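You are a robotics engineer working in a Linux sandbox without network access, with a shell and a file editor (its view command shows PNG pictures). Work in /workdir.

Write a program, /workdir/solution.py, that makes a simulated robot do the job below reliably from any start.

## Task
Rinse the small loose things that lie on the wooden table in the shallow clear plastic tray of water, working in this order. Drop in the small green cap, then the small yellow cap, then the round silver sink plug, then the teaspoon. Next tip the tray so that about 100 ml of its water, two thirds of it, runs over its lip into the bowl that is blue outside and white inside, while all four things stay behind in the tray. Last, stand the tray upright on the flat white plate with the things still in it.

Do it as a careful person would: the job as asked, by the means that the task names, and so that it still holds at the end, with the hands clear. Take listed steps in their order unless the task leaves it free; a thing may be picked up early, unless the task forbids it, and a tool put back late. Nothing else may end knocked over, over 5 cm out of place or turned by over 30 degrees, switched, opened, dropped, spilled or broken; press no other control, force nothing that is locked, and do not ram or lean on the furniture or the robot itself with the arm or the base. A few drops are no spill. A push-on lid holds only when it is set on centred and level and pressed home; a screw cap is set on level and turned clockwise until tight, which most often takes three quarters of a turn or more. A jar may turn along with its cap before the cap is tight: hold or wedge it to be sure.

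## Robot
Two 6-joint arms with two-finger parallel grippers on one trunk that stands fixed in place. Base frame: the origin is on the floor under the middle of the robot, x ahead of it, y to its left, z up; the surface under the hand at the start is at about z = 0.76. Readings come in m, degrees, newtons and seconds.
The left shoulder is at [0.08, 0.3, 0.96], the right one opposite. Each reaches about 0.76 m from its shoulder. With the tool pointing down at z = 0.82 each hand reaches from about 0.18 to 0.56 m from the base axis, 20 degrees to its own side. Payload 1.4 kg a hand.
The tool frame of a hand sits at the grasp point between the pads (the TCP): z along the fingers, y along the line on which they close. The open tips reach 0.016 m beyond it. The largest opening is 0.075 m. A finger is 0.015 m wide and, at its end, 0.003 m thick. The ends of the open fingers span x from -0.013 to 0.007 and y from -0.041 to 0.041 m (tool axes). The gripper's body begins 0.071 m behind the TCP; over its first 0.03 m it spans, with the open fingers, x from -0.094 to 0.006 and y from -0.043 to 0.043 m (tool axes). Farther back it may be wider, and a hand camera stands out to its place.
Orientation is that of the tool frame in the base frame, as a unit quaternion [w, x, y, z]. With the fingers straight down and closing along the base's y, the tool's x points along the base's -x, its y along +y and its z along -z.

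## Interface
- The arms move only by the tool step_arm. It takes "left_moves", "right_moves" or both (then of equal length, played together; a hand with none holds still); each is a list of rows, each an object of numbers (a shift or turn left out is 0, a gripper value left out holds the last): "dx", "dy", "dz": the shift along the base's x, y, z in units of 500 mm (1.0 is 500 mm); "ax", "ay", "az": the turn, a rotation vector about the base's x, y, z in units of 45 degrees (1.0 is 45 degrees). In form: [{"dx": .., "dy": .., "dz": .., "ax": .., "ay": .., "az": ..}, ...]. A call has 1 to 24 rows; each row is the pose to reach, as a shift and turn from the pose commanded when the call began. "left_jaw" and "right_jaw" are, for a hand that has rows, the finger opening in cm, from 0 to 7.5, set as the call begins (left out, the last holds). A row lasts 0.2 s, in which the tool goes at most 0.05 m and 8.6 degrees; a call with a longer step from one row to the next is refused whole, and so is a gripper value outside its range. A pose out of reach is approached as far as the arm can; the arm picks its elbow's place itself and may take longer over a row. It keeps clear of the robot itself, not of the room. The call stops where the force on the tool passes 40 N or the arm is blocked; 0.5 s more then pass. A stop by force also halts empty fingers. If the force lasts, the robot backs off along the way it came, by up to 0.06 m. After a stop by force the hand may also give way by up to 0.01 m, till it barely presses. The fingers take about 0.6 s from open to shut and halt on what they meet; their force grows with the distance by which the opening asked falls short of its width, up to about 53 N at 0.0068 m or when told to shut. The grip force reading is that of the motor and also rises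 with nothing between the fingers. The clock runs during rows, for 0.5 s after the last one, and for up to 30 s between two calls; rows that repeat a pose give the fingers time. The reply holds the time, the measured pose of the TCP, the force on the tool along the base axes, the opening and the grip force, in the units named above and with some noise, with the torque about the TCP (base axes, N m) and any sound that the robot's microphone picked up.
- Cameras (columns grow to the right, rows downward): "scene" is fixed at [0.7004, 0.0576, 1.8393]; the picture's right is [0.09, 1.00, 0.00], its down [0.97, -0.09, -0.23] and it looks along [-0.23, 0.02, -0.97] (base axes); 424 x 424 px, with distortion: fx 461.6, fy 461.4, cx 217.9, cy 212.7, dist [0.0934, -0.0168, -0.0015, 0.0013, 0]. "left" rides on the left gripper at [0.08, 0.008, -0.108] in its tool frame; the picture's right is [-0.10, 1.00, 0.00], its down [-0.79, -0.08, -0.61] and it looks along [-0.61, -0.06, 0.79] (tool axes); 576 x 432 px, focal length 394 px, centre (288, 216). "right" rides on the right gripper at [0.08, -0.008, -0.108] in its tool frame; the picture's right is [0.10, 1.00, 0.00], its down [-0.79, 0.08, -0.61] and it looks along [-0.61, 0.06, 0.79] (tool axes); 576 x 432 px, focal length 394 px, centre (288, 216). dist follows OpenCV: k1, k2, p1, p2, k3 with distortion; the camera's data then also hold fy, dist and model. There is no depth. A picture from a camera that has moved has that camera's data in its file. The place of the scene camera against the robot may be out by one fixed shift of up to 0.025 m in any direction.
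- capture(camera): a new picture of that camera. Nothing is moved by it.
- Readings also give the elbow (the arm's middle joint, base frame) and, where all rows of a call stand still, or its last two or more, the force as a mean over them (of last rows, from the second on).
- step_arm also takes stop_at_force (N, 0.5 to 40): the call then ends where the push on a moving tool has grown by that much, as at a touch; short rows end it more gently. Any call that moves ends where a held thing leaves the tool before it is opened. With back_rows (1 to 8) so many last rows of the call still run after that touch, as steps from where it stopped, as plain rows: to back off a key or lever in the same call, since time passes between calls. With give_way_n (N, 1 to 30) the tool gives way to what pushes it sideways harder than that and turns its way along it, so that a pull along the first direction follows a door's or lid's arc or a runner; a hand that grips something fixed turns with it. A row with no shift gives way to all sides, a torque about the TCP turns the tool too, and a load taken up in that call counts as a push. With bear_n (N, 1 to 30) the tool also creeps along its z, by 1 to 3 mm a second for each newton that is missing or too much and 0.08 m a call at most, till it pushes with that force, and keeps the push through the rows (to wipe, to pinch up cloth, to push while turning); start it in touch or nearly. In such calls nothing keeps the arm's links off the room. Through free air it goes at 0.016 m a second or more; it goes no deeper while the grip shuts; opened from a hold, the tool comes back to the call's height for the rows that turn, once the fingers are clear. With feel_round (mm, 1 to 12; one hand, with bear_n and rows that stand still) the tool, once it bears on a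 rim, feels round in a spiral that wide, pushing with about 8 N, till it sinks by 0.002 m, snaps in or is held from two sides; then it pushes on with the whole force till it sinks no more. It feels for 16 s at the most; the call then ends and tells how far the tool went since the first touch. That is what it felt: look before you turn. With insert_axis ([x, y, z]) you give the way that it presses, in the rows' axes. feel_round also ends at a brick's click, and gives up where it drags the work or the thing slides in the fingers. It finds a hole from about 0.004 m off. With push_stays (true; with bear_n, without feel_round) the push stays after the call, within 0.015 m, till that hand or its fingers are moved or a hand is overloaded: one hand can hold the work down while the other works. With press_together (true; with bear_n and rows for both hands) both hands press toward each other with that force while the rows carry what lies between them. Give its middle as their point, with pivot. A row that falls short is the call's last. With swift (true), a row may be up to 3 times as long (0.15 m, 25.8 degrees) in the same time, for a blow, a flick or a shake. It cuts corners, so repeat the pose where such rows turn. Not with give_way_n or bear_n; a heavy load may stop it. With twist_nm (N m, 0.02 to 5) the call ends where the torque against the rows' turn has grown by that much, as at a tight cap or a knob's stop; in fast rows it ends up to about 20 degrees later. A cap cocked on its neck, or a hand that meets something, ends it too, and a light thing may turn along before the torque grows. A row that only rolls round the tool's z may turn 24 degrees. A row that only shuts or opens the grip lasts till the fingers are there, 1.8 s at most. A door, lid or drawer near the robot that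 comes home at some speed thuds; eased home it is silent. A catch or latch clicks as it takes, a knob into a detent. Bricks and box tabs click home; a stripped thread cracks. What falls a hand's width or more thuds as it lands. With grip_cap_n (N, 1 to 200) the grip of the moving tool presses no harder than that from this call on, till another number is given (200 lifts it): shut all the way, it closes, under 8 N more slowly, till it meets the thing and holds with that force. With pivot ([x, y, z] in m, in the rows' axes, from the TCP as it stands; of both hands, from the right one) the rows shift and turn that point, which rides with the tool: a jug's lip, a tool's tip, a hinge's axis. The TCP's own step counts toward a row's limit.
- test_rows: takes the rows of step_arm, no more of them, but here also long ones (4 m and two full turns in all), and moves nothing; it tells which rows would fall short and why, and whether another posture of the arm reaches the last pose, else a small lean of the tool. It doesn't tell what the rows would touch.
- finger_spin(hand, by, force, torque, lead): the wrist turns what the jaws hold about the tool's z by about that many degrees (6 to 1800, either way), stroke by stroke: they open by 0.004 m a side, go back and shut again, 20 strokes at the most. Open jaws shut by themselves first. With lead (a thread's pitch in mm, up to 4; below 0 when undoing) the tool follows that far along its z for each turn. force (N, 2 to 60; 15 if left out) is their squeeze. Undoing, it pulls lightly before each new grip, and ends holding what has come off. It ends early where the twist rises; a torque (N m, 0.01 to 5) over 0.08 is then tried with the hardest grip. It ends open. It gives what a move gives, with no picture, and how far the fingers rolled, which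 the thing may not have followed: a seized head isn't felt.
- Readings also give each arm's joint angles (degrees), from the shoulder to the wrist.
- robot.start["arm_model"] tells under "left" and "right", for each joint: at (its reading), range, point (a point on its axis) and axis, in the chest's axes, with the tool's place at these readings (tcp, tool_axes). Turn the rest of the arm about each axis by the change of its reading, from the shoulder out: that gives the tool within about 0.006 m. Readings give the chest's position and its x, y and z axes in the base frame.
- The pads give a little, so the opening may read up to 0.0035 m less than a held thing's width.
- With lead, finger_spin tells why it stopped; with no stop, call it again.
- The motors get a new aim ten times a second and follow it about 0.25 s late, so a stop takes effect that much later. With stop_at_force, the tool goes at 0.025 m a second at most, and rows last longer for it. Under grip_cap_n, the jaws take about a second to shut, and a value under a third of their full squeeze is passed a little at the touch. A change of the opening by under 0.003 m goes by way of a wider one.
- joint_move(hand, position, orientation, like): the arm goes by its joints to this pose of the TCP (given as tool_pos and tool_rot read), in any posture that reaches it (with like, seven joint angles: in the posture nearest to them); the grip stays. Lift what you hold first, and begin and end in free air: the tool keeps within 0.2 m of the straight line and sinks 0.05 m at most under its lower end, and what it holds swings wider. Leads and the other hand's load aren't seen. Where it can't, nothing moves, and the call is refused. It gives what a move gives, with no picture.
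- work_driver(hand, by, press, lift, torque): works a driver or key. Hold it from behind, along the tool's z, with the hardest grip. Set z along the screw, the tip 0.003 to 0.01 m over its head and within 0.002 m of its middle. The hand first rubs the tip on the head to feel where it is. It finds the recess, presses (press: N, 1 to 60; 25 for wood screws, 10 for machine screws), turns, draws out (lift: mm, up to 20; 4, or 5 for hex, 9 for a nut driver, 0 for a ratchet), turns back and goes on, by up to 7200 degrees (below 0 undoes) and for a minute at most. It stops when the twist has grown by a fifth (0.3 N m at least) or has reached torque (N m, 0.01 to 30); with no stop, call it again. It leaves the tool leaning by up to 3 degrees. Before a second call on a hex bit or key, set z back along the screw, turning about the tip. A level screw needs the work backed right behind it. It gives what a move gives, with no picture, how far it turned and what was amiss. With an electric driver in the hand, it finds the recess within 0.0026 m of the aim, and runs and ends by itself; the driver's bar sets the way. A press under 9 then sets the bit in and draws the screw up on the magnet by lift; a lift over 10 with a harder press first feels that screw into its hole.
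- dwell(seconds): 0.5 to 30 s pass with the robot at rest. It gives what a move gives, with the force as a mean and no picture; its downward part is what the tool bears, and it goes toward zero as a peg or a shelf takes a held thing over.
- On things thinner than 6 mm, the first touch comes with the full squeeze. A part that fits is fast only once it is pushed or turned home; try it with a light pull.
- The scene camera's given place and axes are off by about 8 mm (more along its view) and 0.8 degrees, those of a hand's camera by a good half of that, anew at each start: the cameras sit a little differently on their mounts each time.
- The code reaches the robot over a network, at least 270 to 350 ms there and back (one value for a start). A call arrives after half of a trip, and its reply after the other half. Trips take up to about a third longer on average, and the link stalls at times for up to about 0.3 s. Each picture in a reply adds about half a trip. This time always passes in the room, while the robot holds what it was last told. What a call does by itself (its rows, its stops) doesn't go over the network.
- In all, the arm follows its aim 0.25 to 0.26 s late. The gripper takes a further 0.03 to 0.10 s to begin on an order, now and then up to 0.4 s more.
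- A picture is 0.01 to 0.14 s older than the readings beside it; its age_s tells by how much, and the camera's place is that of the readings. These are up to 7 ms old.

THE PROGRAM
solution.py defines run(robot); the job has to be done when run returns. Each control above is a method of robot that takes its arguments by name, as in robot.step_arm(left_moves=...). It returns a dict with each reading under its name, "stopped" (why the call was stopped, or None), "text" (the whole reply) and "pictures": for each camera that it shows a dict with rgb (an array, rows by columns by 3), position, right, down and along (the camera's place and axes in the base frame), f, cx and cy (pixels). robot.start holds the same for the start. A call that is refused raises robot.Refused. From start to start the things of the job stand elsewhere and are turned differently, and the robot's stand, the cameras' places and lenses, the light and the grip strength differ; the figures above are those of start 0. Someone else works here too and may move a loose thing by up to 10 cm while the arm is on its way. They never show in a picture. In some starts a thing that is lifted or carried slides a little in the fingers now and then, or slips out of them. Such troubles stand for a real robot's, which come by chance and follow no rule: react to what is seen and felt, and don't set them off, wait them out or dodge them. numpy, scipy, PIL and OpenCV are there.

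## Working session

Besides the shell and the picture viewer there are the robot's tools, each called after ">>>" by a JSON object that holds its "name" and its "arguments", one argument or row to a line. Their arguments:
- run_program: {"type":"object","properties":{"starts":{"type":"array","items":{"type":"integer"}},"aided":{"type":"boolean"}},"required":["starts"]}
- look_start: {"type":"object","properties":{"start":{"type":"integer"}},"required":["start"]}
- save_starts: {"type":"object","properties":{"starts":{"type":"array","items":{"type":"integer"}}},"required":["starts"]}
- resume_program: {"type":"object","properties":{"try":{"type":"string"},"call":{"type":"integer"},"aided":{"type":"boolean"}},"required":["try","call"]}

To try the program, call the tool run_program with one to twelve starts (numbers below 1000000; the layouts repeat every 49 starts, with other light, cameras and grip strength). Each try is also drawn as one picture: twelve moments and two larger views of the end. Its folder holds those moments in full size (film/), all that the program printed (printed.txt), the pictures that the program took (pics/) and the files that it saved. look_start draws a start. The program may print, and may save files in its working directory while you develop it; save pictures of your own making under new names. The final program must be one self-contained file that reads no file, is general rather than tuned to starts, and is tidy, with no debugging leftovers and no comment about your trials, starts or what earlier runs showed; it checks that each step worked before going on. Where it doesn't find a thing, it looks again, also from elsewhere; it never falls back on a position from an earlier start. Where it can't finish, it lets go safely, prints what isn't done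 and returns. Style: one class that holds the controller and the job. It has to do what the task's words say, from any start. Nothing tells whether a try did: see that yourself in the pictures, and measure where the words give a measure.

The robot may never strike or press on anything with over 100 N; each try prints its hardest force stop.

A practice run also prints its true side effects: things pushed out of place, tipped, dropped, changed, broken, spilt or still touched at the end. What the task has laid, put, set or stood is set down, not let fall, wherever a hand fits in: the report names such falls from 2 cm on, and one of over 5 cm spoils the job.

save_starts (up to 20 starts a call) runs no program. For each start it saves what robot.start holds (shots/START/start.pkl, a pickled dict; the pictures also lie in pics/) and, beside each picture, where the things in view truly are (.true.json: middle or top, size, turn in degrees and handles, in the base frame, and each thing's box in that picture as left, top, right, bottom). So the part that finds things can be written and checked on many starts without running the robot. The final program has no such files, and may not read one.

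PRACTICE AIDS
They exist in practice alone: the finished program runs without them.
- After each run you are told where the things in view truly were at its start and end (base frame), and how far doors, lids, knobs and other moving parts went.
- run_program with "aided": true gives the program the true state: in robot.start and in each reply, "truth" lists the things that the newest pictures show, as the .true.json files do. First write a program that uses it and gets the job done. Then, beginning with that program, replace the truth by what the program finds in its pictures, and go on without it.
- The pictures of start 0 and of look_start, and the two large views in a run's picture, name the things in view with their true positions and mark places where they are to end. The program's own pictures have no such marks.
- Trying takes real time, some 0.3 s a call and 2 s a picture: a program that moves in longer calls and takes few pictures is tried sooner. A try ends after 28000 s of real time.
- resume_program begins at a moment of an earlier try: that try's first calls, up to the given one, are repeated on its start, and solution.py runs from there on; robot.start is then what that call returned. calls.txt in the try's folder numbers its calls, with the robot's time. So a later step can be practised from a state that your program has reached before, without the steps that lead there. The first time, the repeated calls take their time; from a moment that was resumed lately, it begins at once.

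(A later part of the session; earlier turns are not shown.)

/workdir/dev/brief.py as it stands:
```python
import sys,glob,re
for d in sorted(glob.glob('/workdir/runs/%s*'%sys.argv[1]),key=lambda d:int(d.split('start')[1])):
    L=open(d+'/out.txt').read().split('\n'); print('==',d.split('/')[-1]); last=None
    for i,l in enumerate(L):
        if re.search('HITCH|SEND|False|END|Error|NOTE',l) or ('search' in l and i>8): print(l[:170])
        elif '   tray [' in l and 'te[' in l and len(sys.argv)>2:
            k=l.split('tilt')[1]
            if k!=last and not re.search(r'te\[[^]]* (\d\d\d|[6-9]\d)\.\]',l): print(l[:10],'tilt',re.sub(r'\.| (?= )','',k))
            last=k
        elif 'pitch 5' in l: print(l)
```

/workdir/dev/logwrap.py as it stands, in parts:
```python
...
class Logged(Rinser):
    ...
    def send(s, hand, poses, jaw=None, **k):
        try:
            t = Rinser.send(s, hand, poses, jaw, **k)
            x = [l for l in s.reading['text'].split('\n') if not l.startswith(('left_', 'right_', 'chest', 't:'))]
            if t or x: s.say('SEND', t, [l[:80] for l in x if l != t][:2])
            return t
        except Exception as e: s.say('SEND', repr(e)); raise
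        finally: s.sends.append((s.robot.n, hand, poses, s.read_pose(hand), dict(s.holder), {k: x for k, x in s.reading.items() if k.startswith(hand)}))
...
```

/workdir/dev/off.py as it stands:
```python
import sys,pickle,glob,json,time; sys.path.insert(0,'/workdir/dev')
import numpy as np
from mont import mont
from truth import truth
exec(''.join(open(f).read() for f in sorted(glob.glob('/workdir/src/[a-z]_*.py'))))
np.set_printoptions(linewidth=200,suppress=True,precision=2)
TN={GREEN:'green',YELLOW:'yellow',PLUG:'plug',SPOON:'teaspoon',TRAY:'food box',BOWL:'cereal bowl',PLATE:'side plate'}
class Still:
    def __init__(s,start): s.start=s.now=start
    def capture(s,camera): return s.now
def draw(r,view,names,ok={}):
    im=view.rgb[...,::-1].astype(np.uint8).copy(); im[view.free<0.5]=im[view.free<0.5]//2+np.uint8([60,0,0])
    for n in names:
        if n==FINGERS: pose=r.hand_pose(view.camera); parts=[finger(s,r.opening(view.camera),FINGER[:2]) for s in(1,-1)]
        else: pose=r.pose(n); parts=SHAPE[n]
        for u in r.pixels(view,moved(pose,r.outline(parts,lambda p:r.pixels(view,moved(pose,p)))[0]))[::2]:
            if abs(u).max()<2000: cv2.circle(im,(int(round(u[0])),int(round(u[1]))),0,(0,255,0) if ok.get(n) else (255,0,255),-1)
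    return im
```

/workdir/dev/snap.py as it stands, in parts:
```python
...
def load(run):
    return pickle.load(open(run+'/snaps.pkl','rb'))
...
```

```bash
cd /workdir && python3 dev/brief.py 014; cat runs/014_start26/out.txt | cut -c1-200 | head -40
```

```text
== 014_start2
  1   2.1 SEND None ["left joints allow a turn about the tool's z of: [120.0, -130.0]"]
  2   4.4 SEND None ["right joints allow a turn about the tool's z of: [130.0, -120.0]"]
  4  12.5 SEND None ["left joints allow a turn about the tool's z of: [120.0, -120.0]"]
  6  16.3 SEND None ["left joints allow a turn about the tool's z of: [50.0, -180.0]"]
  8  22.4 SEND None ["left joints allow a turn about the tool's z of: [100.0, -130.0]"]
 10  27.1 SEND None ["left joints allow a turn about the tool's z of: [180.0, -60.0]"]
 12  31.5 SEND None ["left joints allow a turn about the tool's z of: [110.0, -140.0]"]
 13  34.6 SEND None ["right joints allow a turn about the tool's z of: [120.0, -120.0]"]
 15  38.4 SEND None ["right joints allow a turn about the tool's z of: [180.0, -60.0]"]
 17  41.7 SEND None ["right joints allow a turn about the tool's z of: [130.0, -110.0]"]
 19  46.3 SEND None ["right joints allow a turn about the tool's z of: [60.0, -180.0]"]
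 21  50.5 SEND None ["right joints allow a turn about the tool's z of: [130.0, -120.0]"]
 23  55.9 SEND None ["right joints allow a turn about the tool's z of: [110.0, -130.0]"]
 24  58.0 SEND None ["right joints allow a turn about the tool's z of: [110.0, -130.0]"]
 26  60.5 SEND None ["right joints allow a turn about the tool's z of: [110.0, -130.0]"]
 27  64.2 SEND None ["right joints allow a turn about the tool's z of: [110.0, -130.0]"]
 28  66.8 SEND None ["right joints allow a turn about the tool's z of: [110.0, -130.0]"]
 29  68.2 SEND None ["right joints allow a turn about the tool's z of: [110.0, -130.0]"]
 30  71.0 SEND None ["right joints allow a turn about the tool's z of: [90.0, -140.0]"]
 31  72.3 SEND None ["right joints allow a turn about the tool's z of: [90.0, -140.0]"]
 33  74.8 SEND None ["right joints allow a turn about the tool's z of: [90.0, -140.0]"]
 34  76.1 SEND None ["right joints allow a turn about the tool's z of: [90.0, -140.0]"]
 35  78.0 SEND None ["right joints allow a turn about the tool's z of: [90.0, -140.0]"]
 36  79.9 SEND None ["right joints allow a turn about the tool's z of: [90.0, -140.0]"]
 37  81.6 SEND None ["right joints allow a turn about the tool's z of: [90.0, -140.0]"]
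 38  83.1 SEND None ["right joints allow a turn about the tool's z of: [90.0, -140.0]"]
 39  87.4 SEND None ["right joints allow a turn about the tool's z of: [130.0, -120.0]"]
 40  87.4   search green cap 0.15 [768. 456.]
 42  93.1 SEND None ["right joints allow a turn about the tool's z of: [120.0, -120.0]"]
 43  95.2 SEND None ["right joints allow a turn about the tool's z of: [120.0, -120.0]"]
 45  97.9 SEND None ["right joints allow a turn about the tool's z of: [120.0, -120.0]"]
 46  99.2 SEND None ["right joints allow a turn about the tool's z of: [120.0, -120.0]"]
 47 103.0 SEND None ["right joints allow a turn about the tool's z of: [120.0, -120.0]"]
 48 105.5 SEND None ["right joints allow a turn about the tool's z of: [120.0, -120.0]"]
 49 107.0 SEND None ["right joints allow a turn about the tool's z of: [120.0, -120.0]"]
 50 109.5 SEND None ["right joints allow a turn about the tool's z of: [90.0, -150.0]"]
 51 111.1 SEND None ["right joints allow a turn about the tool's z of: [90.0, -150.0]"]
 53 113.6 SEND None ["right joints allow a turn about the tool's z of: [90.0, -150.0]"]
 54 114.9 SEND None ["right joints allow a turn about the tool's z of: [90.0, -150.0]"]
 55 116.4 SEND None ["right joints allow a turn about the tool's z of: [90.0, -150.0]"]
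 56 118.5 SEND None ["right joints allow a turn about the tool's z of: [90.0, -150.0]"]
 57 120.2 SEND None ["right joints allow a turn about the tool's z of: [90.0, -150.0]"]
 58 121.4 SEND None ["right joints allow a turn about the tool's z of: [90.0, -150.0]"]
 59 125.5 SEND None ["right joints allow a turn about the tool's z of: [130.0, -120.0]"]
 60 125.5   search yellow cap 0.07 [810.  82.]
 62 130.8 SEND None ["right joints allow a turn about the tool's z of: [160.0, -80.0]"]
 63 132.4 SEND None ["right joints allow a turn about the tool's z of: [160.0, -80.0]"]
 65 135.4 SEND None ["right joints allow a turn about the tool's z of: [160.0, -80.0]"]
 66 136.6 SEND None ["right joints allow a turn about the tool's z of: [160.0, -80.0]"]
 67 137.9 SEND None ["right joints allow a turn about the tool's z of: [160.0, -80.0]"]
 68 141.2 SEND None ["right joints allow a turn about the tool's z of: [160.0, -80.0]"]
 69 143.6 SEND None ["right joints allow a turn about the tool's z of: [160.0, -80.0]"]
 70 144.8 SEND None ["right joints allow a turn about the tool's z of: [160.0, -80.0]"]
 71 147.9 SEND None ["right joints allow a turn about the tool's z of: [120.0, -110.0]"]
 72 149.3 SEND None ["right joints allow a turn about the tool's z of: [120.0, -110.0]"]
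 74 151.5 SEND None ["right joints allow a turn about the tool's z of: [120.0, -110.0]"]
 75 152.8 SEND None ["right joints allow a turn about the tool's z of: [120.0, -110.0]"]
 76 154.4 SEND None ["right joints allow a turn about the tool's z of: [120.0, -110.0]"]
 77 156.6 SEND None ["right joints allow a turn about the tool's z of: [120.0, -110.0]"]
 78 158.1 SEND None ["right joints allow a turn about the tool's z of: [120.0, -110.0]"]
 79 159.4 SEND None ["right joints allow a turn about the tool's z of: [120.0, -110.0]"]
 80 163.7 SEND None ["right joints allow a turn about the tool's z of: [130.0, -120.0]"]
 81 163.7   search plug 0.23 [ 796. -262.]
 83 169.3 SEND None ["right joints allow a turn about the tool's z of: [70.0, -160.0]"]
 84 171.4 SEND None ["right joints allow a turn about the tool's z of: [70.0, -160.0]"]
 86 174.2 SEND None ["right joints allow a turn about the tool's z of: [70.0, -160.0]"]
 87 175.5 SEND None ["right joints allow a turn about the tool's z of: [70.0, -160.0]"]
 88 176.7 SEND None ["right joints allow a turn about the tool's z of: [70.0, -160.0]"]
 89 179.7 SEND None ["right joints allow a turn about the tool's z of: [70.0, -160.0]"]
 90 182.1 SEND None ["right joints allow a turn about the tool's z of: [70.0, -160.0]"]
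 91 183.8 SEND None ["right joints allow a turn about the tool's z of: [70.0, -160.0]"]
 92 187.9 SEND None ["right joints allow a turn about the tool's z of: [80.0, -160.0]"]
 93 189.4 SEND None ["right joints allow a turn about the tool's z of: [80.0, -160.0]"]
 95 191.7 SEND None ["right joints allow a turn about the tool's z of: [80.0, -160.0]"]
 96 193.4 SEND None ["right joints allow a turn about the tool's z of: [80.0, -160.0]"]
 97 195.3 SEND None ["right joints allow a turn about the tool's z of: [80.0, -160.0]"]
 98 197.0 SEND None ["right joints allow a turn about the tool's z of: [80.0, -160.0]"]
 99 198.5 SEND None ["right joints allow a turn about the tool's z of: [80.0, -160.0]"]
100 202.8 SEND None ["right joints allow a turn about the tool's z of: [130.0, -120.0]"]
101 202.8   search teaspoon 0.18 [ 768. -220.]
103 211.0 SEND None ["left joints allow a turn about the tool's z of: [70.0, -170.0]"]
104 212.7 SEND None ["left joints allow a turn about the tool's z of: [70.0, -170.0]"]
106 215.4 SEND None ["left joints allow a turn about the tool's z of: [70.0, -170.0]"]
107 217.1 SEND None ["left joints allow a turn about the tool's z of: [70.0, -170.0]"]
108 219.4 SEND None ["left joints allow a turn about the tool's z of: [70.0, -170.0]"]
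109 222.2 SEND None ["left joints allow a turn about the tool's z of: [70.0, -170.0]"]
110 224.9 SEND None ["left joints allow a turn about the tool's z of: [70.0, -170.0]"]
111 228.6 SEND None ["left joints allow a turn about the tool's z of: [100.0, -140.0]"]
112 232.2 SEND None ["left joints allow a turn about the tool's z of: [120.0, -110.0]"]
114 237.0 SEND None ["left joints allow a turn about the tool's z of: [140.0, -100.0]"]
115 241.3 SEND None ["left joints allow a turn about the tool's z of: [140.0, -90.0]"]
116 245.4 SEND None ["left joints allow a turn about the tool's z of: [150.0, -90.0]"]
116 245.4 pitch 54.0 roll 0.6 lip [  1.   -0.9 118.6] open 0.0064 real 775
118 253.6 SEND None ["left joints allow a turn about the tool's z of: [120.0, -110.0]"]
119 257.3 SEND None ["left joints allow a turn about the tool's z of: [100.0, -140.0]"]
120 260.9 SEND None ["left joints allow a turn about the tool's z of: [70.0, -170.0]"]
121 260.9 NOTE water 100
123 267.3 SEND None ["left joints allow a turn about the tool's z of: [60.0, 0.0]"]
124 269.4 SEND None ["left joints allow a turn about the tool's z of: [60.0, -10.0]"]
126 272.0 SEND None ["left joints allow a turn about the tool's z of: [60.0, -20.0]"]
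127 274.1 SEND None ["left joints allow a turn about the tool's z of: [60.0, -20.0]"]
128 275.7 SEND None ["left joints allow a turn about the tool's z of: [60.0, -20.0]"]
129 277.3 SEND None ["left joints allow a turn about the tool's z of: [60.0, -20.0]"]
130 278.9 SEND None ["left joints allow a turn about the tool's z of: [60.0, -20.0]"]
131 280.9 SEND None ["left joints allow a turn about the tool's z of: [60.0, -20.0]"]
132 282.6 SEND None ["left joints allow a turn about the tool's z of: [60.0, 0.0]"]
133 287.0 SEND None ["left joints allow a turn about the tool's z of: [110.0, -140.0]"]
134 287.0 NOTE water 100
135 287.0 END real 1009
== 014_start10
  1   2.1 SEND None ["left joints allow a turn about the tool's z of: [120.0, -130.0]"]
  2   4.3 SEND None ["right joints allow a turn about the tool's z of: [130.0, -120.0]"]
  4  12.6 SEND None ["left joints allow a turn about the tool's z of: [120.0, -120.0]"]
  6  16.2 SEND None ["left joints allow a turn about the tool's z of: [60.0, -180.0]"]
  8  19.6 SEND None ["left joints allow a turn about the tool's z of: [110.0, -130.0]"]
 10  24.0 SEND None ["left joints allow a turn about the tool's z of: [180.0, -60.0]"]
 12  28.1 SEND None ["left joints allow a turn about the tool's z of: [120.0, -130.0]"]
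 13  31.1 SEND None ["right joints allow a turn about the tool's z of: [120.0, -120.0]"]
 15  34.8 SEND None ["right joints allow a turn about the tool's z of: [180.0, -60.0]"]
 17  38.0 SEND None ["right joints allow a turn about the tool's z of: [130.0, -100.0]"]
 19  42.5 SEND None ["right joints allow a turn about the tool's z of: [60.0, -180.0]"]
 21  46.6 SEND None ["right joints allow a turn about the tool's z of: [140.0, -110.0]"]
 23  51.7 SEND None ["right joints allow a turn about the tool's z of: [100.0, -130.0]"]
 24  53.8 SEND None ["right joints allow a turn about the tool's z of: [100.0, -130.0]"]
 26  56.1 SEND None ["right joints allow a turn about the tool's z of: [100.0, -130.0]"]
 27  59.7 SEND None ["right joints allow a turn about the tool's z of: [100.0, -130.0]"]
 28  62.1 SEND None ["right joints allow a turn about the tool's z of: [100.0, -130.0]"]
 29  63.5 SEND None ["right joints allow a turn about the tool's z of: [100.0, -10.0]"]
 30  68.7 SEND None ["right joints allow a turn about the tool's z of: [20.0, -70.0]"]
 31  70.2 SEND None ["right joints allow a turn about the tool's z of: [30.0, -70.0]"]
 33  72.3 SEND None ["right joints allow a turn about the tool's z of: [50.0, -70.0]"]
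 34  73.9 SEND None ["right joints allow a turn about the tool's z of: [160.0, -70.0]"]
 35  75.7 SEND None ["right joints allow a turn about the tool's z of: [160.0, -70.0]"]
 36  77.3 SEND None ["right joints allow a turn about the tool's z of: [30.0, -70.0]"]
 37  78.8 SEND None ["right joints allow a turn about the tool's z of: [10.0, -70.0]"]
 38  83.2 SEND None ["right joints allow a turn about the tool's z of: [140.0, -110.0]"]
 39  83.2   search green cap 0.11 [772. 450.]
 41  88.8 SEND None ["right joints allow a turn about the tool's z of: [120.0, -110.0]"]
 42  90.6 SEND None ["right joints allow a turn about the tool's z of: [120.0, -110.0]"]
 44  93.2 SEND None ["right joints allow a turn about the tool's z of: [120.0, -110.0]"]
 45  96.6 SEND None ["right joints allow a turn about the tool's z of: [120.0, -110.0]"]
 46  99.0 SEND None ["right joints allow a turn about the tool's z of: [120.0, -110.0]"]
 47 100.5 SEND None ["right joints allow a turn about the tool's z of: [120.0, -110.0]"]
 48 103.5 SEND None ["right joints allow a turn about the tool's z of: [20.0, -90.0]"]
 49 105.1 SEND None ["right joints allow a turn about the tool's z of: [140.0, -90.0]"]
 51 107.0 SEND None ["right joints allow a turn about the tool's z of: [140.0, -90.0]"]
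 52 108.2 SEND None ["right joints allow a turn about the tool's z of: [140.0, -90.0]"]
 53 109.7 SEND None ["right joints allow a turn about the tool's z of: [140.0, -90.0]"]
 54 111.3 SEND None ["right joints allow a turn about the tool's z of: [140.0, -90.0]"]
 55 112.9 SEND None ["right joints allow a turn about the tool's z of: [140.0, -90.0]"]
 56 114.1 SEND None ["right joints allow a turn about the tool's z of: [10.0, -90.0]"]
 57 118.5 SEND None ["right joints allow a turn about the tool's z of: [140.0, -110.0]"]
 58 118.5   search yellow cap 0.05 [812.  74.]
 60 123.4 SEND None ["right joints allow a turn about the tool's z of: [150.0, -80.0]"]
 61 125.0 SEND None ["right joints allow a turn about the tool's z of: [150.0, -80.0]"]
 63 127.7 SEND None ["right joints allow a turn about the tool's z of: [150.0, -80.0]"]
 64 130.7 SEND None ["right joints allow a turn about the tool's z of: [150.0, -80.0]"]
 65 132.9 SEND None ["right joints allow a turn about the tool's z of: [150.0, -80.0]"]
 66 134.3 SEND None ["right joints allow a turn about the tool's z of: [150.0, -80.0]"]
 67 137.8 SEND None ["right joints allow a turn about the tool's z of: [130.0, -100.0]"]
 68 139.2 SEND None ["right joints allow a turn about the tool's z of: [130.0, -100.0]"]
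 70 141.2 SEND None ["right joints allow a turn about the tool's z of: [130.0, -100.0]"]
 71 142.5 SEND None ["right joints allow a turn about the tool's z of: [130.0, -100.0]"]
 72 143.9 SEND None ["right joints allow a turn about the tool's z of: [130.0, -100.0]"]
 73 145.7 SEND None ["right joints allow a turn about the tool's z of: [130.0, -100.0]"]
 74 147.1 SEND None ["right joints allow a turn about the tool's z of: [130.0, -100.0]"]
 75 148.3 SEND None ["right joints allow a turn about the tool's z of: [130.0, -100.0]"]
 76 152.8 SEND None ["right joints allow a turn about the tool's z of: [140.0, -110.0]"]
 77 152.8   search plug 0.21 [ 810. -276.]
 79 159.3 SEND None ["right joints allow a turn about the tool's z of: [20.0, 0.0]"]
 80 161.3 SEND None ["right joints allow a turn about the tool's z of: [20.0, -20.0]"]
 82 163.9 SEND None ["right joints allow a turn about the tool's z of: [30.0, -20.0]"]
 83 165.1 SEND None ["right joints allow a turn about the tool's z of: [30.0, -20.0]"]
 84 166.5 SEND None ["right joints allow a turn about the tool's z of: [30.0, -20.0]"]
 84 166.5 HITCH RuntimeError('the fingers did not get round the teaspoon')
 85 168.5 SEND None ["right joints allow a turn about the tool's z of: [30.0, 0.0]"]
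 86 173.1 SEND None ["right joints allow a turn about the tool's z of: [140.0, -110.0]"]
< truncated lines 180-1164 >
...ts allow a turn about the tool's z of: [120.0, -30.0]"]
123 259.5 SEND None ["right joints allow a turn about the tool's z of: [30.0, -30.0]"]
124 261.2 SEND None ["right joints allow a turn about the tool's z of: [20.0, -30.0]"]
125 264.1 SEND None ["right joints allow a turn about the tool's z of: [190.0, -40.0]"]
126 265.3 SEND None ["right joints allow a turn about the tool's z of: [190.0, -40.0]"]
128 267.4 SEND None ["right joints allow a turn about the tool's z of: [190.0, -40.0]"]
129 268.8 SEND None ["right joints allow a turn about the tool's z of: [190.0, -40.0]"]
130 270.4 SEND None ["right joints allow a turn about the tool's z of: [190.0, -40.0]"]
131 272.3 SEND None ["right joints allow a turn about the tool's z of: [190.0, -40.0]"]
132 273.7 SEND None ["right joints allow a turn about the tool's z of: [190.0, -40.0]"]
133 275.0 SEND None ["right joints allow a turn about the tool's z of: [190.0, -40.0]"]
134 280.4 SEND None ["right joints allow a turn about the tool's z of: [130.0, -120.0]"]
135 280.4   search teaspoon 0.26 [ 712. -282.]
137 287.3 SEND None ["left joints allow a turn about the tool's z of: [170.0, -70.0]"]
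138 288.8 SEND None ["left joints allow a turn about the tool's z of: [170.0, -70.0]"]
140 291.4 SEND None ["left joints allow a turn about the tool's z of: [170.0, -70.0]"]
141 293.1 SEND None ["left joints allow a turn about the tool's z of: [170.0, -70.0]"]
142 295.3 SEND None ["left joints allow a turn about the tool's z of: [170.0, -70.0]"]
143 298.1 SEND None ["left joints allow a turn about the tool's z of: [170.0, -70.0]"]
144 300.9 SEND None ["left joints allow a turn about the tool's z of: [170.0, -70.0]"]
145 306.7 SEND None ["left joints allow a turn about the tool's z of: [100.0, -130.0]"]
147 311.6 SEND None ["left joints allow a turn about the tool's z of: [100.0, -140.0]"]
148 315.9 SEND None ["left joints allow a turn about the tool's z of: [90.0, -140.0]"]
149 320.1 SEND None ["left joints allow a turn about the tool's z of: [90.0, -150.0]"]
149 320.1 pitch 54.6 roll -0.5 lip [  2.2   1.5 116.5] open 0.007 real 602
151 328.6 SEND None ["left joints allow a turn about the tool's z of: [100.0, -130.0]"]
152 334.2 SEND None ["left joints allow a turn about the tool's z of: [170.0, -70.0]"]
153 334.2 NOTE water 106
155 339.8 SEND None ["left joints allow a turn about the tool's z of: [0.0, -60.0]"]
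156 341.9 SEND None ["left joints allow a turn about the tool's z of: [10.0, -60.0]"]
158 344.0 SEND None ["left joints allow a turn about the tool's z of: [20.0, -60.0]"]
159 346.4 SEND None ["left joints allow a turn about the tool's z of: [20.0, -60.0]"]
160 347.8 SEND None ["left joints allow a turn about the tool's z of: [20.0, -60.0]"]
161 349.3 SEND None ["left joints allow a turn about the tool's z of: [20.0, -60.0]"]
162 350.9 SEND None ["left joints allow a turn about the tool's z of: [20.0, -60.0]"]
163 352.7 SEND None ["left joints allow a turn about the tool's z of: [20.0, -60.0]"]
164 354.4 SEND None ["left joints allow a turn about the tool's z of: [0.0, -60.0]"]
165 358.4 SEND None ["left joints allow a turn about the tool's z of: [120.0, -130.0]"]
166 358.4 NOTE water 106
167 358.4 END real 782
== 014_start56
  1   2.1 SEND None ["left joints allow a turn about the tool's z of: [120.0, -140.0]"]
  2   4.5 SEND None ["right joints allow a turn about the tool's z of: [130.0, -120.0]"]
  4  12.2 SEND None ["left joints allow a turn about the tool's z of: [120.0, -120.0]"]
  6  16.1 SEND None ["left joints allow a turn about the tool's z of: [60.0, -180.0]"]
  8  20.9 SEND None ["left joints allow a turn about the tool's z of: [100.0, -130.0]"]
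 10  25.7 SEND None ["left joints allow a turn about the tool's z of: [170.0, -70.0]"]
 12  30.2 SEND None ["left joints allow a turn about the tool's z of: [110.0, -140.0]"]
 13  33.4 SEND None ["right joints allow a turn about the tool's z of: [120.0, -120.0]"]
 15  37.2 SEND None ["right joints allow a turn about the tool's z of: [180.0, -60.0]"]
 17  40.6 SEND None ["right joints allow a turn about the tool's z of: [130.0, -110.0]"]
 19  45.1 SEND None ["right joints allow a turn about the tool's z of: [60.0, -180.0]"]
 21  49.7 SEND None ["right joints allow a turn about the tool's z of: [130.0, -120.0]"]
 23  55.0 SEND None ["right joints allow a turn about the tool's z of: [130.0, -100.0]"]
 24  57.1 SEND None ["right joints allow a turn about the tool's z of: [130.0, -100.0]"]
 26  59.7 SEND None ["right joints allow a turn about the tool's z of: [130.0, -100.0]"]
 27  63.9 SEND None ["right joints allow a turn about the tool's z of: [130.0, -100.0]"]
 28  66.5 SEND None ["right joints allow a turn about the tool's z of: [130.0, -100.0]"]
 29  68.1 SEND None ["right joints allow a turn about the tool's z of: [130.0, -100.0]"]
 30  70.6 SEND None ["right joints allow a turn about the tool's z of: [90.0, -150.0]"]
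 31  71.9 SEND None ["right joints allow a turn about the tool's z of: [90.0, -150.0]"]
 33  74.4 SEND None ["right joints allow a turn about the tool's z of: [90.0, -150.0]"]
 34  75.8 SEND None ["right joints allow a turn about the tool's z of: [90.0, -150.0]"]
 35  77.8 SEND None ["right joints allow a turn about the tool's z of: [90.0, -150.0]"]
 36  79.5 SEND None ["right joints allow a turn about the tool's z of: [90.0, -150.0]"]
 37  81.2 SEND None ["right joints allow a turn about the tool's z of: [90.0, -150.0]"]
 38  82.7 SEND None ["right joints allow a turn about the tool's z of: [90.0, -150.0]"]
 39  87.1 SEND None ["right joints allow a turn about the tool's z of: [130.0, -120.0]"]
 40  87.1   search green cap 0.26 [700. 512.]
 42  94.3 SEND None ["right joints allow a turn about the tool's z of: [180.0, -50.0]"]
 43  96.2 SEND None ["right joints allow a turn about the tool's z of: [180.0, -50.0]"]
 45  99.1 SEND None ["right joints allow a turn about the tool's z of: [180.0, -50.0]"]
 46 102.9 SEND None ["right joints allow a turn about the tool's z of: [180.0, -50.0]"]
 47 105.5 SEND None ["right joints allow a turn about the tool's z of: [180.0, -50.0]"]
 48 107.0 SEND None ["right joints allow a turn about the tool's z of: [180.0, -50.0]"]
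 49 111.0 SEND None ["right joints allow a turn about the tool's z of: [100.0, -130.0]"]
 50 112.6 SEND None ["right joints allow a turn about the tool's z of: [100.0, -130.0]"]
 52 114.6 SEND None ["right joints allow a turn about the tool's z of: [100.0, -130.0]"]
 53 116.3 SEND None ["right joints allow a turn about the tool's z of: [100.0, -130.0]"]
 54 118.2 SEND None ["right joints allow a turn about the tool's z of: [100.0, -130.0]"]
 55 119.8 SEND None ["right joints allow a turn about the tool's z of: [100.0, -130.0]"]
 56 124.4 SEND None ["right joints allow a turn about the tool's z of: [130.0, -120.0]"]
 57 124.4   search yellow cap 0.09 [744. 140.]
 59 129.8 SEND None ["right joints allow a turn about the tool's z of: [170.0, -70.0]"]
 60 131.7 SEND None ["right joints allow a turn about the tool's z of: [170.0, -70.0]"]
 62 135.4 SEND None ["right joints allow a turn about the tool's z of: [170.0, -70.0]"]
 63 136.8 SEND None ["right joints allow a turn about the tool's z of: [170.0, -70.0]"]
 64 138.2 SEND None ["right joints allow a turn about the tool's z of: [170.0, -70.0]"]
 65 141.2 SEND None ["right joints allow a turn about the tool's z of: [170.0, -70.0]"]
 66 143.8 SEND None ["right joints allow a turn about the tool's z of: [170.0, -70.0]"]
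 67 145.1 SEND None ["right joints allow a turn about the tool's z of: [170.0, -70.0]"]
 68 149.3 SEND None ["right joints allow a turn about the tool's z of: [100.0, -140.0]"]
 69 150.6 SEND None ["right joints allow a turn about the tool's z of: [100.0, -140.0]"]
 71 152.9 SEND None ["right joints allow a turn about the tool's z of: [100.0, -140.0]"]
 72 154.3 SEND None ["right joints allow a turn about the tool's z of: [100.0, -140.0]"]
 73 155.8 SEND None ["right joints allow a turn about the tool's z of: [100.0, -140.0]"]
 74 157.6 SEND None ["right joints allow a turn about the tool's z of: [100.0, -140.0]"]
 75 159.1 SEND None ["right joints allow a turn about the tool's z of: [100.0, -140.0]"]
 76 163.6 SEND None ["right joints allow a turn about the tool's z of: [130.0, -120.0]"]
 77 163.6   search plug 0.28 [ 734. -186.]
 79 170.4 SEND None ["right joints allow a turn about the tool's z of: [20.0, -30.0]"]
 80 172.6 SEND None ["right joints allow a turn about the tool's z of: [50.0, -30.0]"]
 82 175.2 SEND None ["right joints allow a turn about the tool's z of: [60.0, -30.0]"]
 83 176.5 SEND None ["right joints allow a turn about the tool's z of: [60.0, -30.0]"]
 84 177.8 SEND None ["right joints allow a turn about the tool's z of: [70.0, -30.0]"]
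 85 180.7 SEND None ["right joints allow a turn about the tool's z of: [70.0, -30.0]"]
 86 183.2 SEND None ["right joints allow a turn about the tool's z of: [30.0, -30.0]"]
 87 184.7 SEND None ["right joints allow a turn about the tool's z of: [20.0, -30.0]"]
 88 188.6 SEND None ["right joints allow a turn about the tool's z of: [180.0, -60.0]"]
 89 190.0 SEND None ["right joints allow a turn about the tool's z of: [180.0, -60.0]"]
 91 192.4 SEND None ["right joints allow a turn about the tool's z of: [180.0, -60.0]"]
 92 193.7 SEND None ["right joints allow a turn about the tool's z of: [180.0, -60.0]"]
 93 195.4 SEND None ["right joints allow a turn about the tool's z of: [180.0, -60.0]"]
 94 197.3 SEND None ["right joints allow a turn about the tool's z of: [180.0, -60.0]"]
 95 199.2 SEND None ["right joints allow a turn about the tool's z of: [180.0, -60.0]"]
 96 200.8 SEND None ["right joints allow a turn about the tool's z of: [180.0, -60.0]"]
 97 206.1 SEND None ["right joints allow a turn about the tool's z of: [130.0, -120.0]"]
 98 206.1   search teaspoon 0.21 [704. 464.]
100 213.2 SEND None ["left joints allow a turn about the tool's z of: [150.0, -80.0]"]
101 214.9 SEND None ["left joints allow a turn about the tool's z of: [150.0, -80.0]"]
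103 217.9 SEND None ["left joints allow a turn about the tool's z of: [150.0, -80.0]"]
104 219.6 SEND None ["left joints allow a turn about the tool's z of: [150.0, -80.0]"]
105 221.8 SEND None ["left joints allow a turn about the tool's z of: [150.0, -80.0]"]
106 224.5 SEND None ["left joints allow a turn about the tool's z of: [150.0, -80.0]"]
107 227.2 SEND None ["left joints allow a turn about the tool's z of: [150.0, -80.0]"]
108 232.8 SEND None ["left joints allow a turn about the tool's z of: [100.0, -140.0]"]
110 237.6 SEND None ["left joints allow a turn about the tool's z of: [90.0, -150.0]"]
111 241.9 SEND None ["left joints allow a turn about the tool's z of: [90.0, -150.0]"]
112 246.2 SEND None ["left joints allow a turn about the tool's z of: [80.0, -150.0]"]
112 246.2 pitch 54.2 roll -1.0 lip [  3.5   0.6 119.5] open 0.0067 real 484
114 254.6 SEND None ["left joints allow a turn about the tool's z of: [100.0, -140.0]"]
115 260.1 SEND None ["left joints allow a turn about the tool's z of: [150.0, -80.0]"]
116 260.1 NOTE water 101
118 266.0 SEND None ["left joints allow a turn about the tool's z of: [10.0, -60.0]"]
119 268.1 SEND None ["left joints allow a turn about the tool's z of: [30.0, -60.0]"]
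121 270.5 SEND None ["left joints allow a turn about the tool's z of: [40.0, -60.0]"]
122 272.6 SEND None ["left joints allow a turn about the tool's z of: [50.0, -60.0]"]
123 274.7 SEND None ["left joints allow a turn about the tool's z of: [40.0, -60.0]"]
124 276.3 SEND None ["left joints allow a turn about the tool's z of: [40.0, -60.0]"]
125 277.8 SEND None ["left joints allow a turn about the tool's z of: [40.0, -60.0]"]
126 279.7 SEND None ["left joints allow a turn about the tool's z of: [40.0, -60.0]"]
127 281.4 SEND None ["left joints allow a turn about the tool's z of: [20.0, -60.0]"]
128 282.7 SEND None ["left joints allow a turn about the tool's z of: [10.0, -60.0]"]
129 286.6 SEND None ["left joints allow a turn about the tool's z of: [110.0, -140.0]"]
130 286.6 NOTE water 100
131 286.6 END real 669
  1   2.1 SEND None ["left joints allow a turn about the tool's z of: [120.0, -130.0]"]
  2   4.4 SEND None ["right joints allow a turn about the tool's z of: [130.0, -120.0]"]
  3   4.4   search yellow cap 0.98 [522. -50.]
  3   4.4   search green cap 0.98 [624. -50.]
  3   4.4   search plate 0.99 [734. 296.]
  3   4.4   search bowl 0.99 [498. 238.]
  3   4.4   search tray 0.98 [612.  42.]
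  3   4.4   search plug 0.97 [ 522. -146.]
  3   4.4   search teaspoon 0.82 [ 614. -238.]
  3   4.4 look scene yel99 gre99 pla99 bow99 tra96 plu99 tea89
  4  12.2 SEND None ["left joints allow a turn about the tool's z of: [120.0, -120.0]"]
  5  12.2 look left fin77 yel99 gre99 plu97 bow-- pla-- tra76 tea61
  6  15.7 SEND None ["left joints allow a turn about the tool's z of: [60.0, -180.0]"]
  7  15.7 look left fin79 yel99 gre99 plu89 bow99 pla-- tra93 tea72
  8  18.8 SEND None ["left joints allow a turn about the tool's z of: [110.0, -130.0]"]
  9  18.8 look left fin78 yel99 gre99 plu97 bow-- pla-- tra64 tea--
 10  23.1 SEND None ["left joints allow a turn about the tool's z of: [180.0, -60.0]"]
 11  23.1 look left fin77 yel99 gre99 plu99 bow-- pla-- tra85 tea66
 12  27.1 SEND None ["left joints allow a turn about the tool's z of: [120.0, -130.0]"]
 13  30.1 SEND None ["right joints allow a turn about the tool's z of: [120.0, -120.0]"]
 14  30.1 look right fin83 yel99 gre99 plu99 bow-- pla-- tra88 tea58
 15  33.8 SEND None ["right joints allow a turn about the tool's z of: [180.0, -60.0]"]
 16  33.8 look right fin81 yel98 gre99 plu93 bow-- pla79 tra92 tea67
 17  37.1 SEND None ["right joints allow a turn about the tool's z of: [130.0, -110.0]"]
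 18  37.1 look right fin77 yel-- gre99 plu-- bow99 pla99 tra93 tea--
 19  41.5 SEND None ["right joints allow a turn about the tool's z of: [60.0, -180.0]"]
 20  41.5 look right fin79 yel98 gre99 plu99 bow-- pla-- tra92 tea--
 21  46.0 SEND None ["right joints allow a turn about the tool's z of: [140.0, -110.0]"]
 22  46.0 look scene yel99 gre99 plu99 bow99 pla99 tra87 tea86
 22  46.0 change ('tray', 'green cap') 0.000
 22  46.0 GRIP green cap right q [ 19.  68.  47.  33. -27. -45.] real 56
 23  51.1 SEND None ["right joints allow a turn about the tool's z of: [10.0, -70.0]"]
 24  53.1 SEND None ["right joints allow a turn about the tool's z of: [30.0, -70.0]"]
 25  53.1 look right yel91 gre99 plu-- bow85 pla99 tra71 tea--
 25  53.1 still green cap True [-6.2  3.1  0.5] -> [-4.4  2.9  0.5]
 26  55.5 SEND None ["right joints allow a turn about the tool's z of: [20.0, -70.0]"]
 27  57.1 SEND None ["right joints allow a turn about the tool's z of: [10.0, -70.0]"]
 28  58.3 SEND None ["right joints allow a turn about the tool's z of: [20.0, -70.0]"]
 28  58.3 settle r [-22.7  -9.7   6.1] -> 3 [ 1.6  1.  -2.5] [0.3 0.1 0.2]
 29  61.5 SEND None ["right joints allow a turn about the tool's z of: [20.0, -70.0]"]
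```

View /workdir/runs/014_start26/film.png

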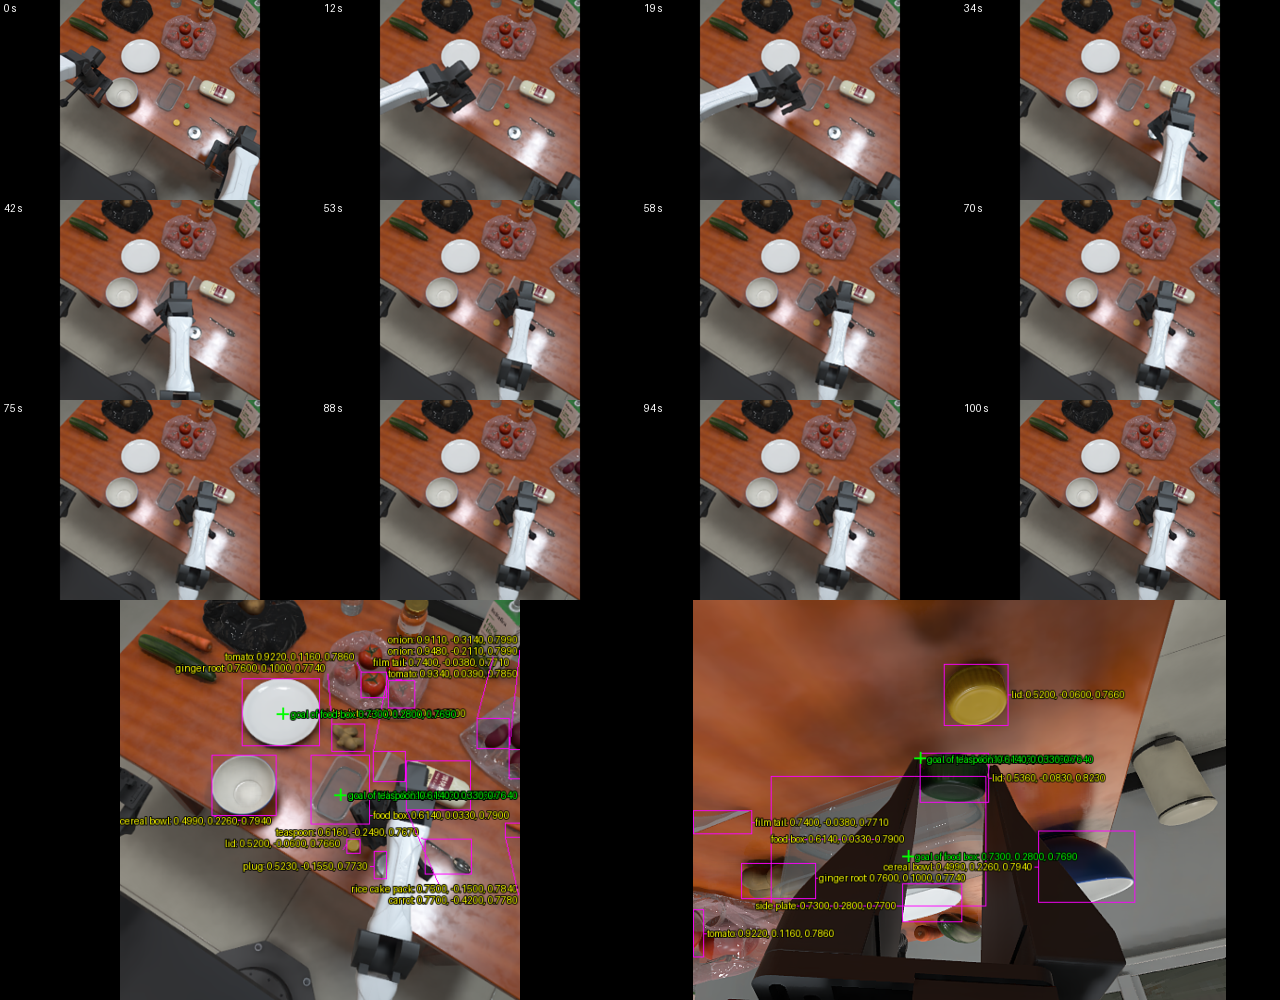

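```bash
cd /workdir && sed -i "s/('left_', 'right_', 'chest', 't:')/('left_', 'right_', 'chest', 't:', 'left joints allow', 'right joints allow')/" dev/logwrap.py && sed -i "s/^        if re.search('HITCH/        if 'joints allow' in l: continue\n        if re.search('HITCH/" dev/brief.py && sed -i "s/('search' in l and i>8)/('search' in l and i>12 and float(re.search(r' (\\\\d\\\\.\\\\d\\\\d) ',l).group(1))>0.35)/" dev/brief.py && python3 dev/brief.py 014 | cut -c1-150; grep -v "joints allow" runs/014_start26/out.txt | sed -n 19,30p | cut -c1-250
```

```text
== 014_start2
116 245.4 pitch 54.0 roll 0.6 lip [  1.   -0.9 118.6] open 0.0064 real 775
121 260.9 NOTE water 100
134 287.0 NOTE water 100
135 287.0 END real 1009
== 014_start10
 84 166.5 HITCH RuntimeError('the fingers did not get round the teaspoon')
121 255.5 pitch 53.8 roll 1.6 lip [  3.6  -1.2 128. ] open 0.0065 real 506
126 271.9 NOTE water 106
139 297.3 NOTE water 106
140 297.3 END real 709
== 014_start18
 69 135.3 HITCH RuntimeError('stopped in row 7 (right hand): the held thing left the tool; the commanded pose is now the measured one')
 74 141.8   search plug 0.77 [ 504. -280.]
105 200.9 still tray False [-3.5 -1.6  0.5] y-0 -> [-3.5 -1.6  0.5] y-0 held [ 1.4 -2.5  2.4] y2 tilt 11
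136 271.4 pitch 53.6 roll 0.5 lip [  1.7   0.9 117.4] open 0.0065 real 608
141 287.0 NOTE water 104
154 311.7 NOTE water 104
155 311.7 END real 787
== 014_start19
 80 165.5   search plug 0.37 [ 674. -226.]
 91 188.7 still tray False [  9.6 -10.1   0.5] y-1 -> [  9.5 -10.1   0.5] y-1 held [10.7 -9.   0.5] y-0 tilt 19
118 254.9 pitch 54.5 roll -0.3 lip [ -0.3   2.4 115.7] open 0.0072 real 640
122 267.8 NOTE water 101
136 294.0 NOTE water 101
137 294.0 END real 826
== 014_start26
 30  63.2 HITCH RuntimeError('stopped in row 5 (right hand): the force on the tool passed its limit at 40 N (the readings are from after the stop); th
 42  82.9 HITCH RuntimeError('stopped in row 4 (right hand): the force on the tool passed its limit at 40 N (the readings are from after the stop); th
 53  98.9 END real 116
== 014_start31
115 244.3 pitch 53.7 roll 1.4 lip [  2.7  -1.1 123.3] open 0.0067 real 546
120 260.4 NOTE water 109
134 287.0 NOTE water 109
135 287.0 END real 823
== 014_start38
 79 162.8   search plug 0.42 [ 750. -216.]
112 242.3 pitch 53.6 roll -1.4 lip [  0.4   0.5 125.7] open 0.0064 real 504
116 256.2 NOTE water 106
130 281.1 NOTE water 106
131 281.1 END real 682
== 014_start39
 40  90.2   search teaspoon 0.82 [ 506. -254.]
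 72 156.8 still tray False [-10.1  -6.4   0.5] y-0 -> [-10.   -6.4   0.5] y-0 held [-9.7 -5.  -1.2] tilt 0
 92 198.3 HITCH RuntimeError('stopped in row 8 (right hand): the held thing left the tool; the commanded pose is now the measured one')
 98 206.5   search teaspoon 0.83 [ 482. -244.]
108 230.4 still tray False [-10.2  -5.6   0.5] y0 -> [-10.2  -5.6   0.5] y0 held [-11.4  -4.3   0.3] y-0 tilt 21
134 294.4 pitch 53.5 roll 1.2 lip [  2.1  -0.2 124.6] open 0.0064 real 663
138 307.1 NOTE water 102
152 333.6 NOTE water 102
153 333.6 END real 881
== 014_start50
114 246.3 pitch 53.9 roll 0.9 lip [  0.7  -0.7 120. ] open 0.0065 real 538
119 264.0 NOTE water 0
133 290.4 NOTE water 108
134 290.4 END real 810
== 014_start53
116 247.2 pitch 54.0 roll -0.7 lip [  0.5   1.9 117.2] open 0.0065 real 492
120 260.7 NOTE water 105
135 288.5 NOTE water 104
136 288.5 END real 698
== 014_start54
 79 157.5   search plug 0.40 [ 748. -324.]
 88 176.5 HITCH RuntimeError('stopped in row 8 (right hand): the held thing left the tool; the commanded pose is now the measured one')
 93 184.3   search teaspoon 0.76 [ 632. -346.]
104 213.9 HITCH RuntimeError('stopped in row 10 (right hand): the held thing left the tool; the commanded pose is now the measured one')
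109 221.3   search teaspoon 0.70 [ 638. -148.]
112 231.2 still teaspoon False [-3.6  0.1 -1. ] y2 -> [19.4 59.1 -1. ] y2
112 231.2 HITCH RuntimeError('the teaspoon is not where it was')
115 238.6   search teaspoon 0.65 [ 616. -204.]
149 320.1 pitch 54.6 roll -0.5 lip [  2.2   1.5 116.5] open 0.007 real 602
153 334.2 NOTE water 106
166 358.4 NOTE water 106
167 358.4 END real 782
== 014_start56
112 246.2 pitch 54.2 roll -1.0 lip [  3.5   0.6 119.5] open 0.0067 real 484
116 260.1 NOTE water 101
130 286.6 NOTE water 100
131 286.6 END real 669
 22  46.0 GRIP green cap right q [ 19.  68.  47.  33. -27. -45.] real 56
 25  53.1 look right yel91 gre99 plu-- bow85 pla99 tra71 tea--
 25  53.1 still green cap True [-6.2  3.1  0.5] -> [-4.4  2.9  0.5]
 28  58.3 settle r [-22.7  -9.7   6.1] -> 3 [ 1.6  1.  -2.5] [0.3 0.1 0.2]
 29  61.5 shut 0.0263 18.8
 30  63.2 HITCH RuntimeError('stopped in row 5 (right hand): the force on the tool passed its limit at 40 N (the readings are from after the stop); the commanded pose is now the measured one')
 31  65.0 shut 0.0263 18.5
 33  68.5 shut 0.0263 19.4
 35  71.9 shut 0.0263 18.3
 37  75.2 shut 0.0263 19.2
 39  78.2 shut 0.0263 19.1
 41  81.5 shut 0.0263 19.3
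```

```bash
cd /workdir/dev && cat snap.py && cat > t_f.py <<'E'
import sys,pickle,glob; sys.path.insert(0,'/workdir')
import numpy as np
np.set_printoptions(linewidth=200,suppress=True,precision=1)
snaps,sends=pickle.load(open(glob.glob('/workdir/runs/%s/snaps.pkl'%sys.argv[1])[0],'rb'))
for n,hand,poses,rp,holder,r in sends:
    if int(sys.argv[2])<=n<=int(sys.argv[3]): print(n,hand[0],len(poses),'cmd',poses[-1][:3,3]*1000,'at',rp[:3,3]*1000,'F',r[hand+'_wrist_force'],r[hand+'_torque'],r[hand+'_joint angles'],r[hand+'_opening'])
E
python3 t_f.py 014_start26 21 53; sed -n 28,34p ../runs/014_start26/calls.txt | cut -c1-300
```

```text
from off import *
def load(run):
    return pickle.load(open(run+'/snaps.pkl','rb'))
def runs(pref): return sorted([d for p in pref.split(',') for d in glob.glob('/workdir/runs/%s*'%p) if glob.glob(d+'/snaps.pkl')],key=lambda d:(d.split('_')[0],int(d.split('start')[1])))
def revive(sn,cls=None):
    r=object.__new__(cls or Rinser); r.__dict__.update(pickle.loads(sn['me'])); p=dict(sn['pic']); p['rgb']=cv2.imdecode(p['rgb'],1)
    r.robot=Still({'pictures':{sn['camera']:p}}); r.reading=sn['reading']; return r
def raw(sn): return cv2.imdecode(sn['pic']['rgb'],1)[...,::-1].copy()
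def label(im,t): im=np.ascontiguousarray(im); cv2.putText(im,t,(3,12),0,0.42,(0,255,255),1); return im
def ortho(r,v,pose,hx,hy,z,step=0.001):
    cells=np.moveaxis(np.mgrid[-hy:hy:step,-hx:hx:step],0,-1)[...,::-1]
    return np.uint8(np.clip(sample(v.rgb,r.pixels(v,moved(pose,np.insert(cells,2,z,-1)))),0,255))[...,::-1]
21 r 14 cmd [ 282.6 -338.2  987.1] at [ 285.4 -337.4  988.4] F [3.5, 1.5, 2.3] [0.01, -0.02, -0.03] [-9.0, -16.9, 0.0, 113.8, 65.1, 88.2, -9.0] 0.0751
23 r 17 cmd [623.8 -50.9 872.2] at [629.4 -53.  888. ] F [-13.2, -4.2, -0.5] [-0.02, -0.05, -0.04] [18.9, 64.1, 0.0, 31.2, 50.7, 63.9, -44.9] 0.052
24 r 6 cmd [617.7 -49.  802.8] at [614.4 -55.6 789.8] F [9.8, 3.1, -2.0] [-0.02, 0.09, -0.03] [18.9, 69.3, 0.0, 41.0, 42.0, 63.0, -45.4] 0.052
26 r 4 cmd [639.9 -39.4 800.3] at [641.5 -42.4 808. ] F [-14.6, -5.2, 0.1] [0.04, -0.08, -0.02] [19.3, 70.2, 0.0, 37.9, 37.3, 63.1, -45.6] 0.052
27 r 4 cmd [634.6 -43.3 778.8] at [636.2 -44.1 786.3] F [-14.3, -5.7, 1.7] [0.09, -0.05, 0.02] [19.3, 73.5, 0.0, 35.1, 39.5, 63.2, -45.6] 0.052
28 r 2 cmd [635.  -45.4 779. ] at [638.3 -45.2 784. ] F [3.7, 1.0, 3.0] [-0.05, 0.14, 0.03] [19.1, 74.3, 0.0, 34.0, 39.6, 63.2, -45.4] 0.052
29 r 5 cmd [635.  -45.4 779. ] at [637.2 -45.5 785.8] F [-3.4, -1.9, 1.7] [0.02, 0.0, -0.03] [19.2, 73.8, 0.0, 34.6, 39.6, 63.6, -45.1] 0.0263
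30 r 8 cmd [626.2 -48.  868.4] at [616.  -52.5 791.3] F [5.7, 0.9, -0.8] [-0.03, 0.09, 0.03] [19.3, 72.3, 0.0, 34.3, 46.5, 63.6, -45.0] 0.0263
31 r 5 cmd [616.  -52.5 791.3] at [616.4 -52.2 784.8] F [14.7, 4.5, -1.1] [0.03, 0.14, -0.01] [19.3, 73.2, 0.0, 33.9, 46.2, 63.6, -45.0] 0.0263
32 r 8 cmd [603.5 -56.4 878.9] at [604.1 -56.  812.2] F [4.0, 1.9, -0.7] [-0.05, 0.06, -0.03] [19.3, 69.7, 0.0, 34.1, 51.4, 63.5, -44.9] 0.0263
33 r 5 cmd [604.1 -56.  812.2] at [602.4 -57.  800.3] F [14.8, 5.0, -0.8] [-0.01, 0.09, 0.02] [19.3, 71.1, 0.0, 33.7, 51.4, 63.5, -44.9] 0.0263
34 r 7 cmd [592.8 -59.6 883.1] at [591.5 -61.4 827. ] F [9.2, 3.1, -0.7] [-0.04, 0.08, 0.01] [19.2, 67.8, 0.0, 33.8, 56.1, 63.5, -44.8] 0.0263
35 r 5 cmd [591.5 -61.4 827. ] at [588.8 -62.2 818.3] F [13.1, 4.5, -1.5] [-0.02, 0.07, 0.01] [19.2, 68.6, 0.0, 33.9, 56.2, 63.5, -44.8] 0.0263
36 r 5 cmd [583.3 -64.  879.7] at [565.3 -70.  832.4] F [-11.6, -3.5, -3.7] [-0.06, 0.06, -0.02] [19.2, 66.5, 0.0, 33.9, 63.1, 63.4, -44.8] 0.0263
37 r 5 cmd [565.3 -70.  832.4] at [566.4 -69.6 828.5] F [-3.7, -0.7, -2.9] [-0.01, 0.08, -0.05] [19.2, 67.2, 0.0, 33.6, 62.8, 63.4, -44.8] 0.0263
38 r 4 cmd [560.1 -71.6 873.3] at [554.8 -73.  817.1] F [-4.5, -0.9, -3.5] [-0.01, -0.05, -0.01] [19.3, 67.6, 0.0, 34.9, 64.1, 63.5, -44.7] 0.0263
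39 r 5 cmd [554.8 -73.  817.1] at [555.6 -72.9 820.3] F [11.7, 3.2, 0.1] [-0.04, 0.07, 0.0] [19.3, 68.1, 0.0, 33.1, 65.3, 63.5, -44.7] 0.0263
40 r 5 cmd [549.1 -74.8 864.5] at [560.1 -71.  823.7] F [6.9, 2.0, -2.0] [-0.01, -0.05, -0.01] [19.3, 67.4, 0.0, 33.9, 63.7, 63.5, -44.7] 0.0263
41 r 5 cmd [560.1 -71.  823.7] at [554.7 -72.7 820. ] F [13.3, 3.9, -0.1] [0.0, 0.09, -0.02] [19.3, 68.0, 0.0, 33.5, 65.2, 63.5, -44.7] 0.0263
42 r 5 cmd [553.2 -73.2 871.4] at [562.5 -70.4 833.8] F [3.7, 0.7, -1.5] [-0.01, -0.09, 0.02] [19.4, 66.3, 0.0, 34.0, 63.8, 63.7, -44.7] 0.0263
43 r 5 cmd [562.5 -70.4 833.8] at [556.1 -72.3 832. ] F [7.7, 1.0, 0.5] [-0.03, 0.06, -0.02] [19.4, 66.4, 0.0, 33.9, 65.3, 63.7, -44.7] 0.0263
44 r 4 cmd [558.4 -71.6 870.2] at [560.6 -71.2 837.8] F [3.2, 1.2, -1.3] [0.02, -0.08, -0.01] [19.4, 66.1, 0.0, 33.3, 65.0, 63.7, -44.7] 0.0263
45 r 5 cmd [560.6 -71.2 837.8] at [559.6 -71.6 835.4] F [13.5, 4.3, 0.0] [-0.04, 0.0, 0.0] [19.4, 66.8, 0.0, 32.4, 65.7, 63.7, -44.7] 0.0263
46 r 4 cmd [557.2 -72.2 871.4] at [557.3 -72.4 832.9] F [-3.2, -1.3, -2.0] [0.01, -0.04, 0.01] [19.4, 66.6, 0.0, 33.4, 65.5, 63.8, -44.7] 0.0263
47 r 5 cmd [557.3 -72.4 832.9] at [558.1 -72.1 835.6] F [9.6, 3.4, 0.6] [0.0, 0.05, 0.01] [19.4, 66.3, 0.0, 33.3, 65.4, 63.8, -44.7] 0.0263
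48 r 4 cmd [553.6 -73.5 865.9] at [560.6 -72.7 837.6] F [-2.3, -1.2, -3.1] [0.0, -0.07, 0.01] [19.3, 66.0, 0.0, 33.7, 64.9, 63.9, -44.7] 0.0263
49 r 5 cmd [560.6 -72.7 837.6] at [558.  -73.4 837.1] F [3.8, 1.4, -2.1] [-0.01, -0.03, 0.0] [19.3, 66.4, 0.0, 32.9, 65.9, 63.9, -44.7] 0.0263
50 r 4 cmd [557.3 -73.6 869.1] at [559.1 -72.6 833.8] F [6.2, 1.6, -2.2] [-0.02, -0.04, -0.03] [19.3, 65.8, 0.0, 34.9, 64.2, 64.0, -44.7] 0.0263
51 r 5 cmd [559.1 -72.6 833.8] at [554.1 -74.5 830.8] F [12.3, 4.2, -0.6] [-0.02, 0.04, 0.04] [19.4, 66.3, 0.0, 34.4, 65.5, 64.0, -44.7] 0.0263
52 r 4 cmd [555.7 -73.6 871.2] at [560.2 -72.9 841.4] F [-10.6, -3.1, -5.3] [-0.02, -0.1, -0.03] [19.3, 65.3, 0.0, 34.0, 65.0, 64.1, -44.7] 0.0263
28 58.3 s step_arm
29 61.5 s step_arm
30 63.2 s step_arm
31 65.0 s step_arm
32 66.6 s step_arm
33 68.5 s step_arm
34 70.0 s step_arm
```

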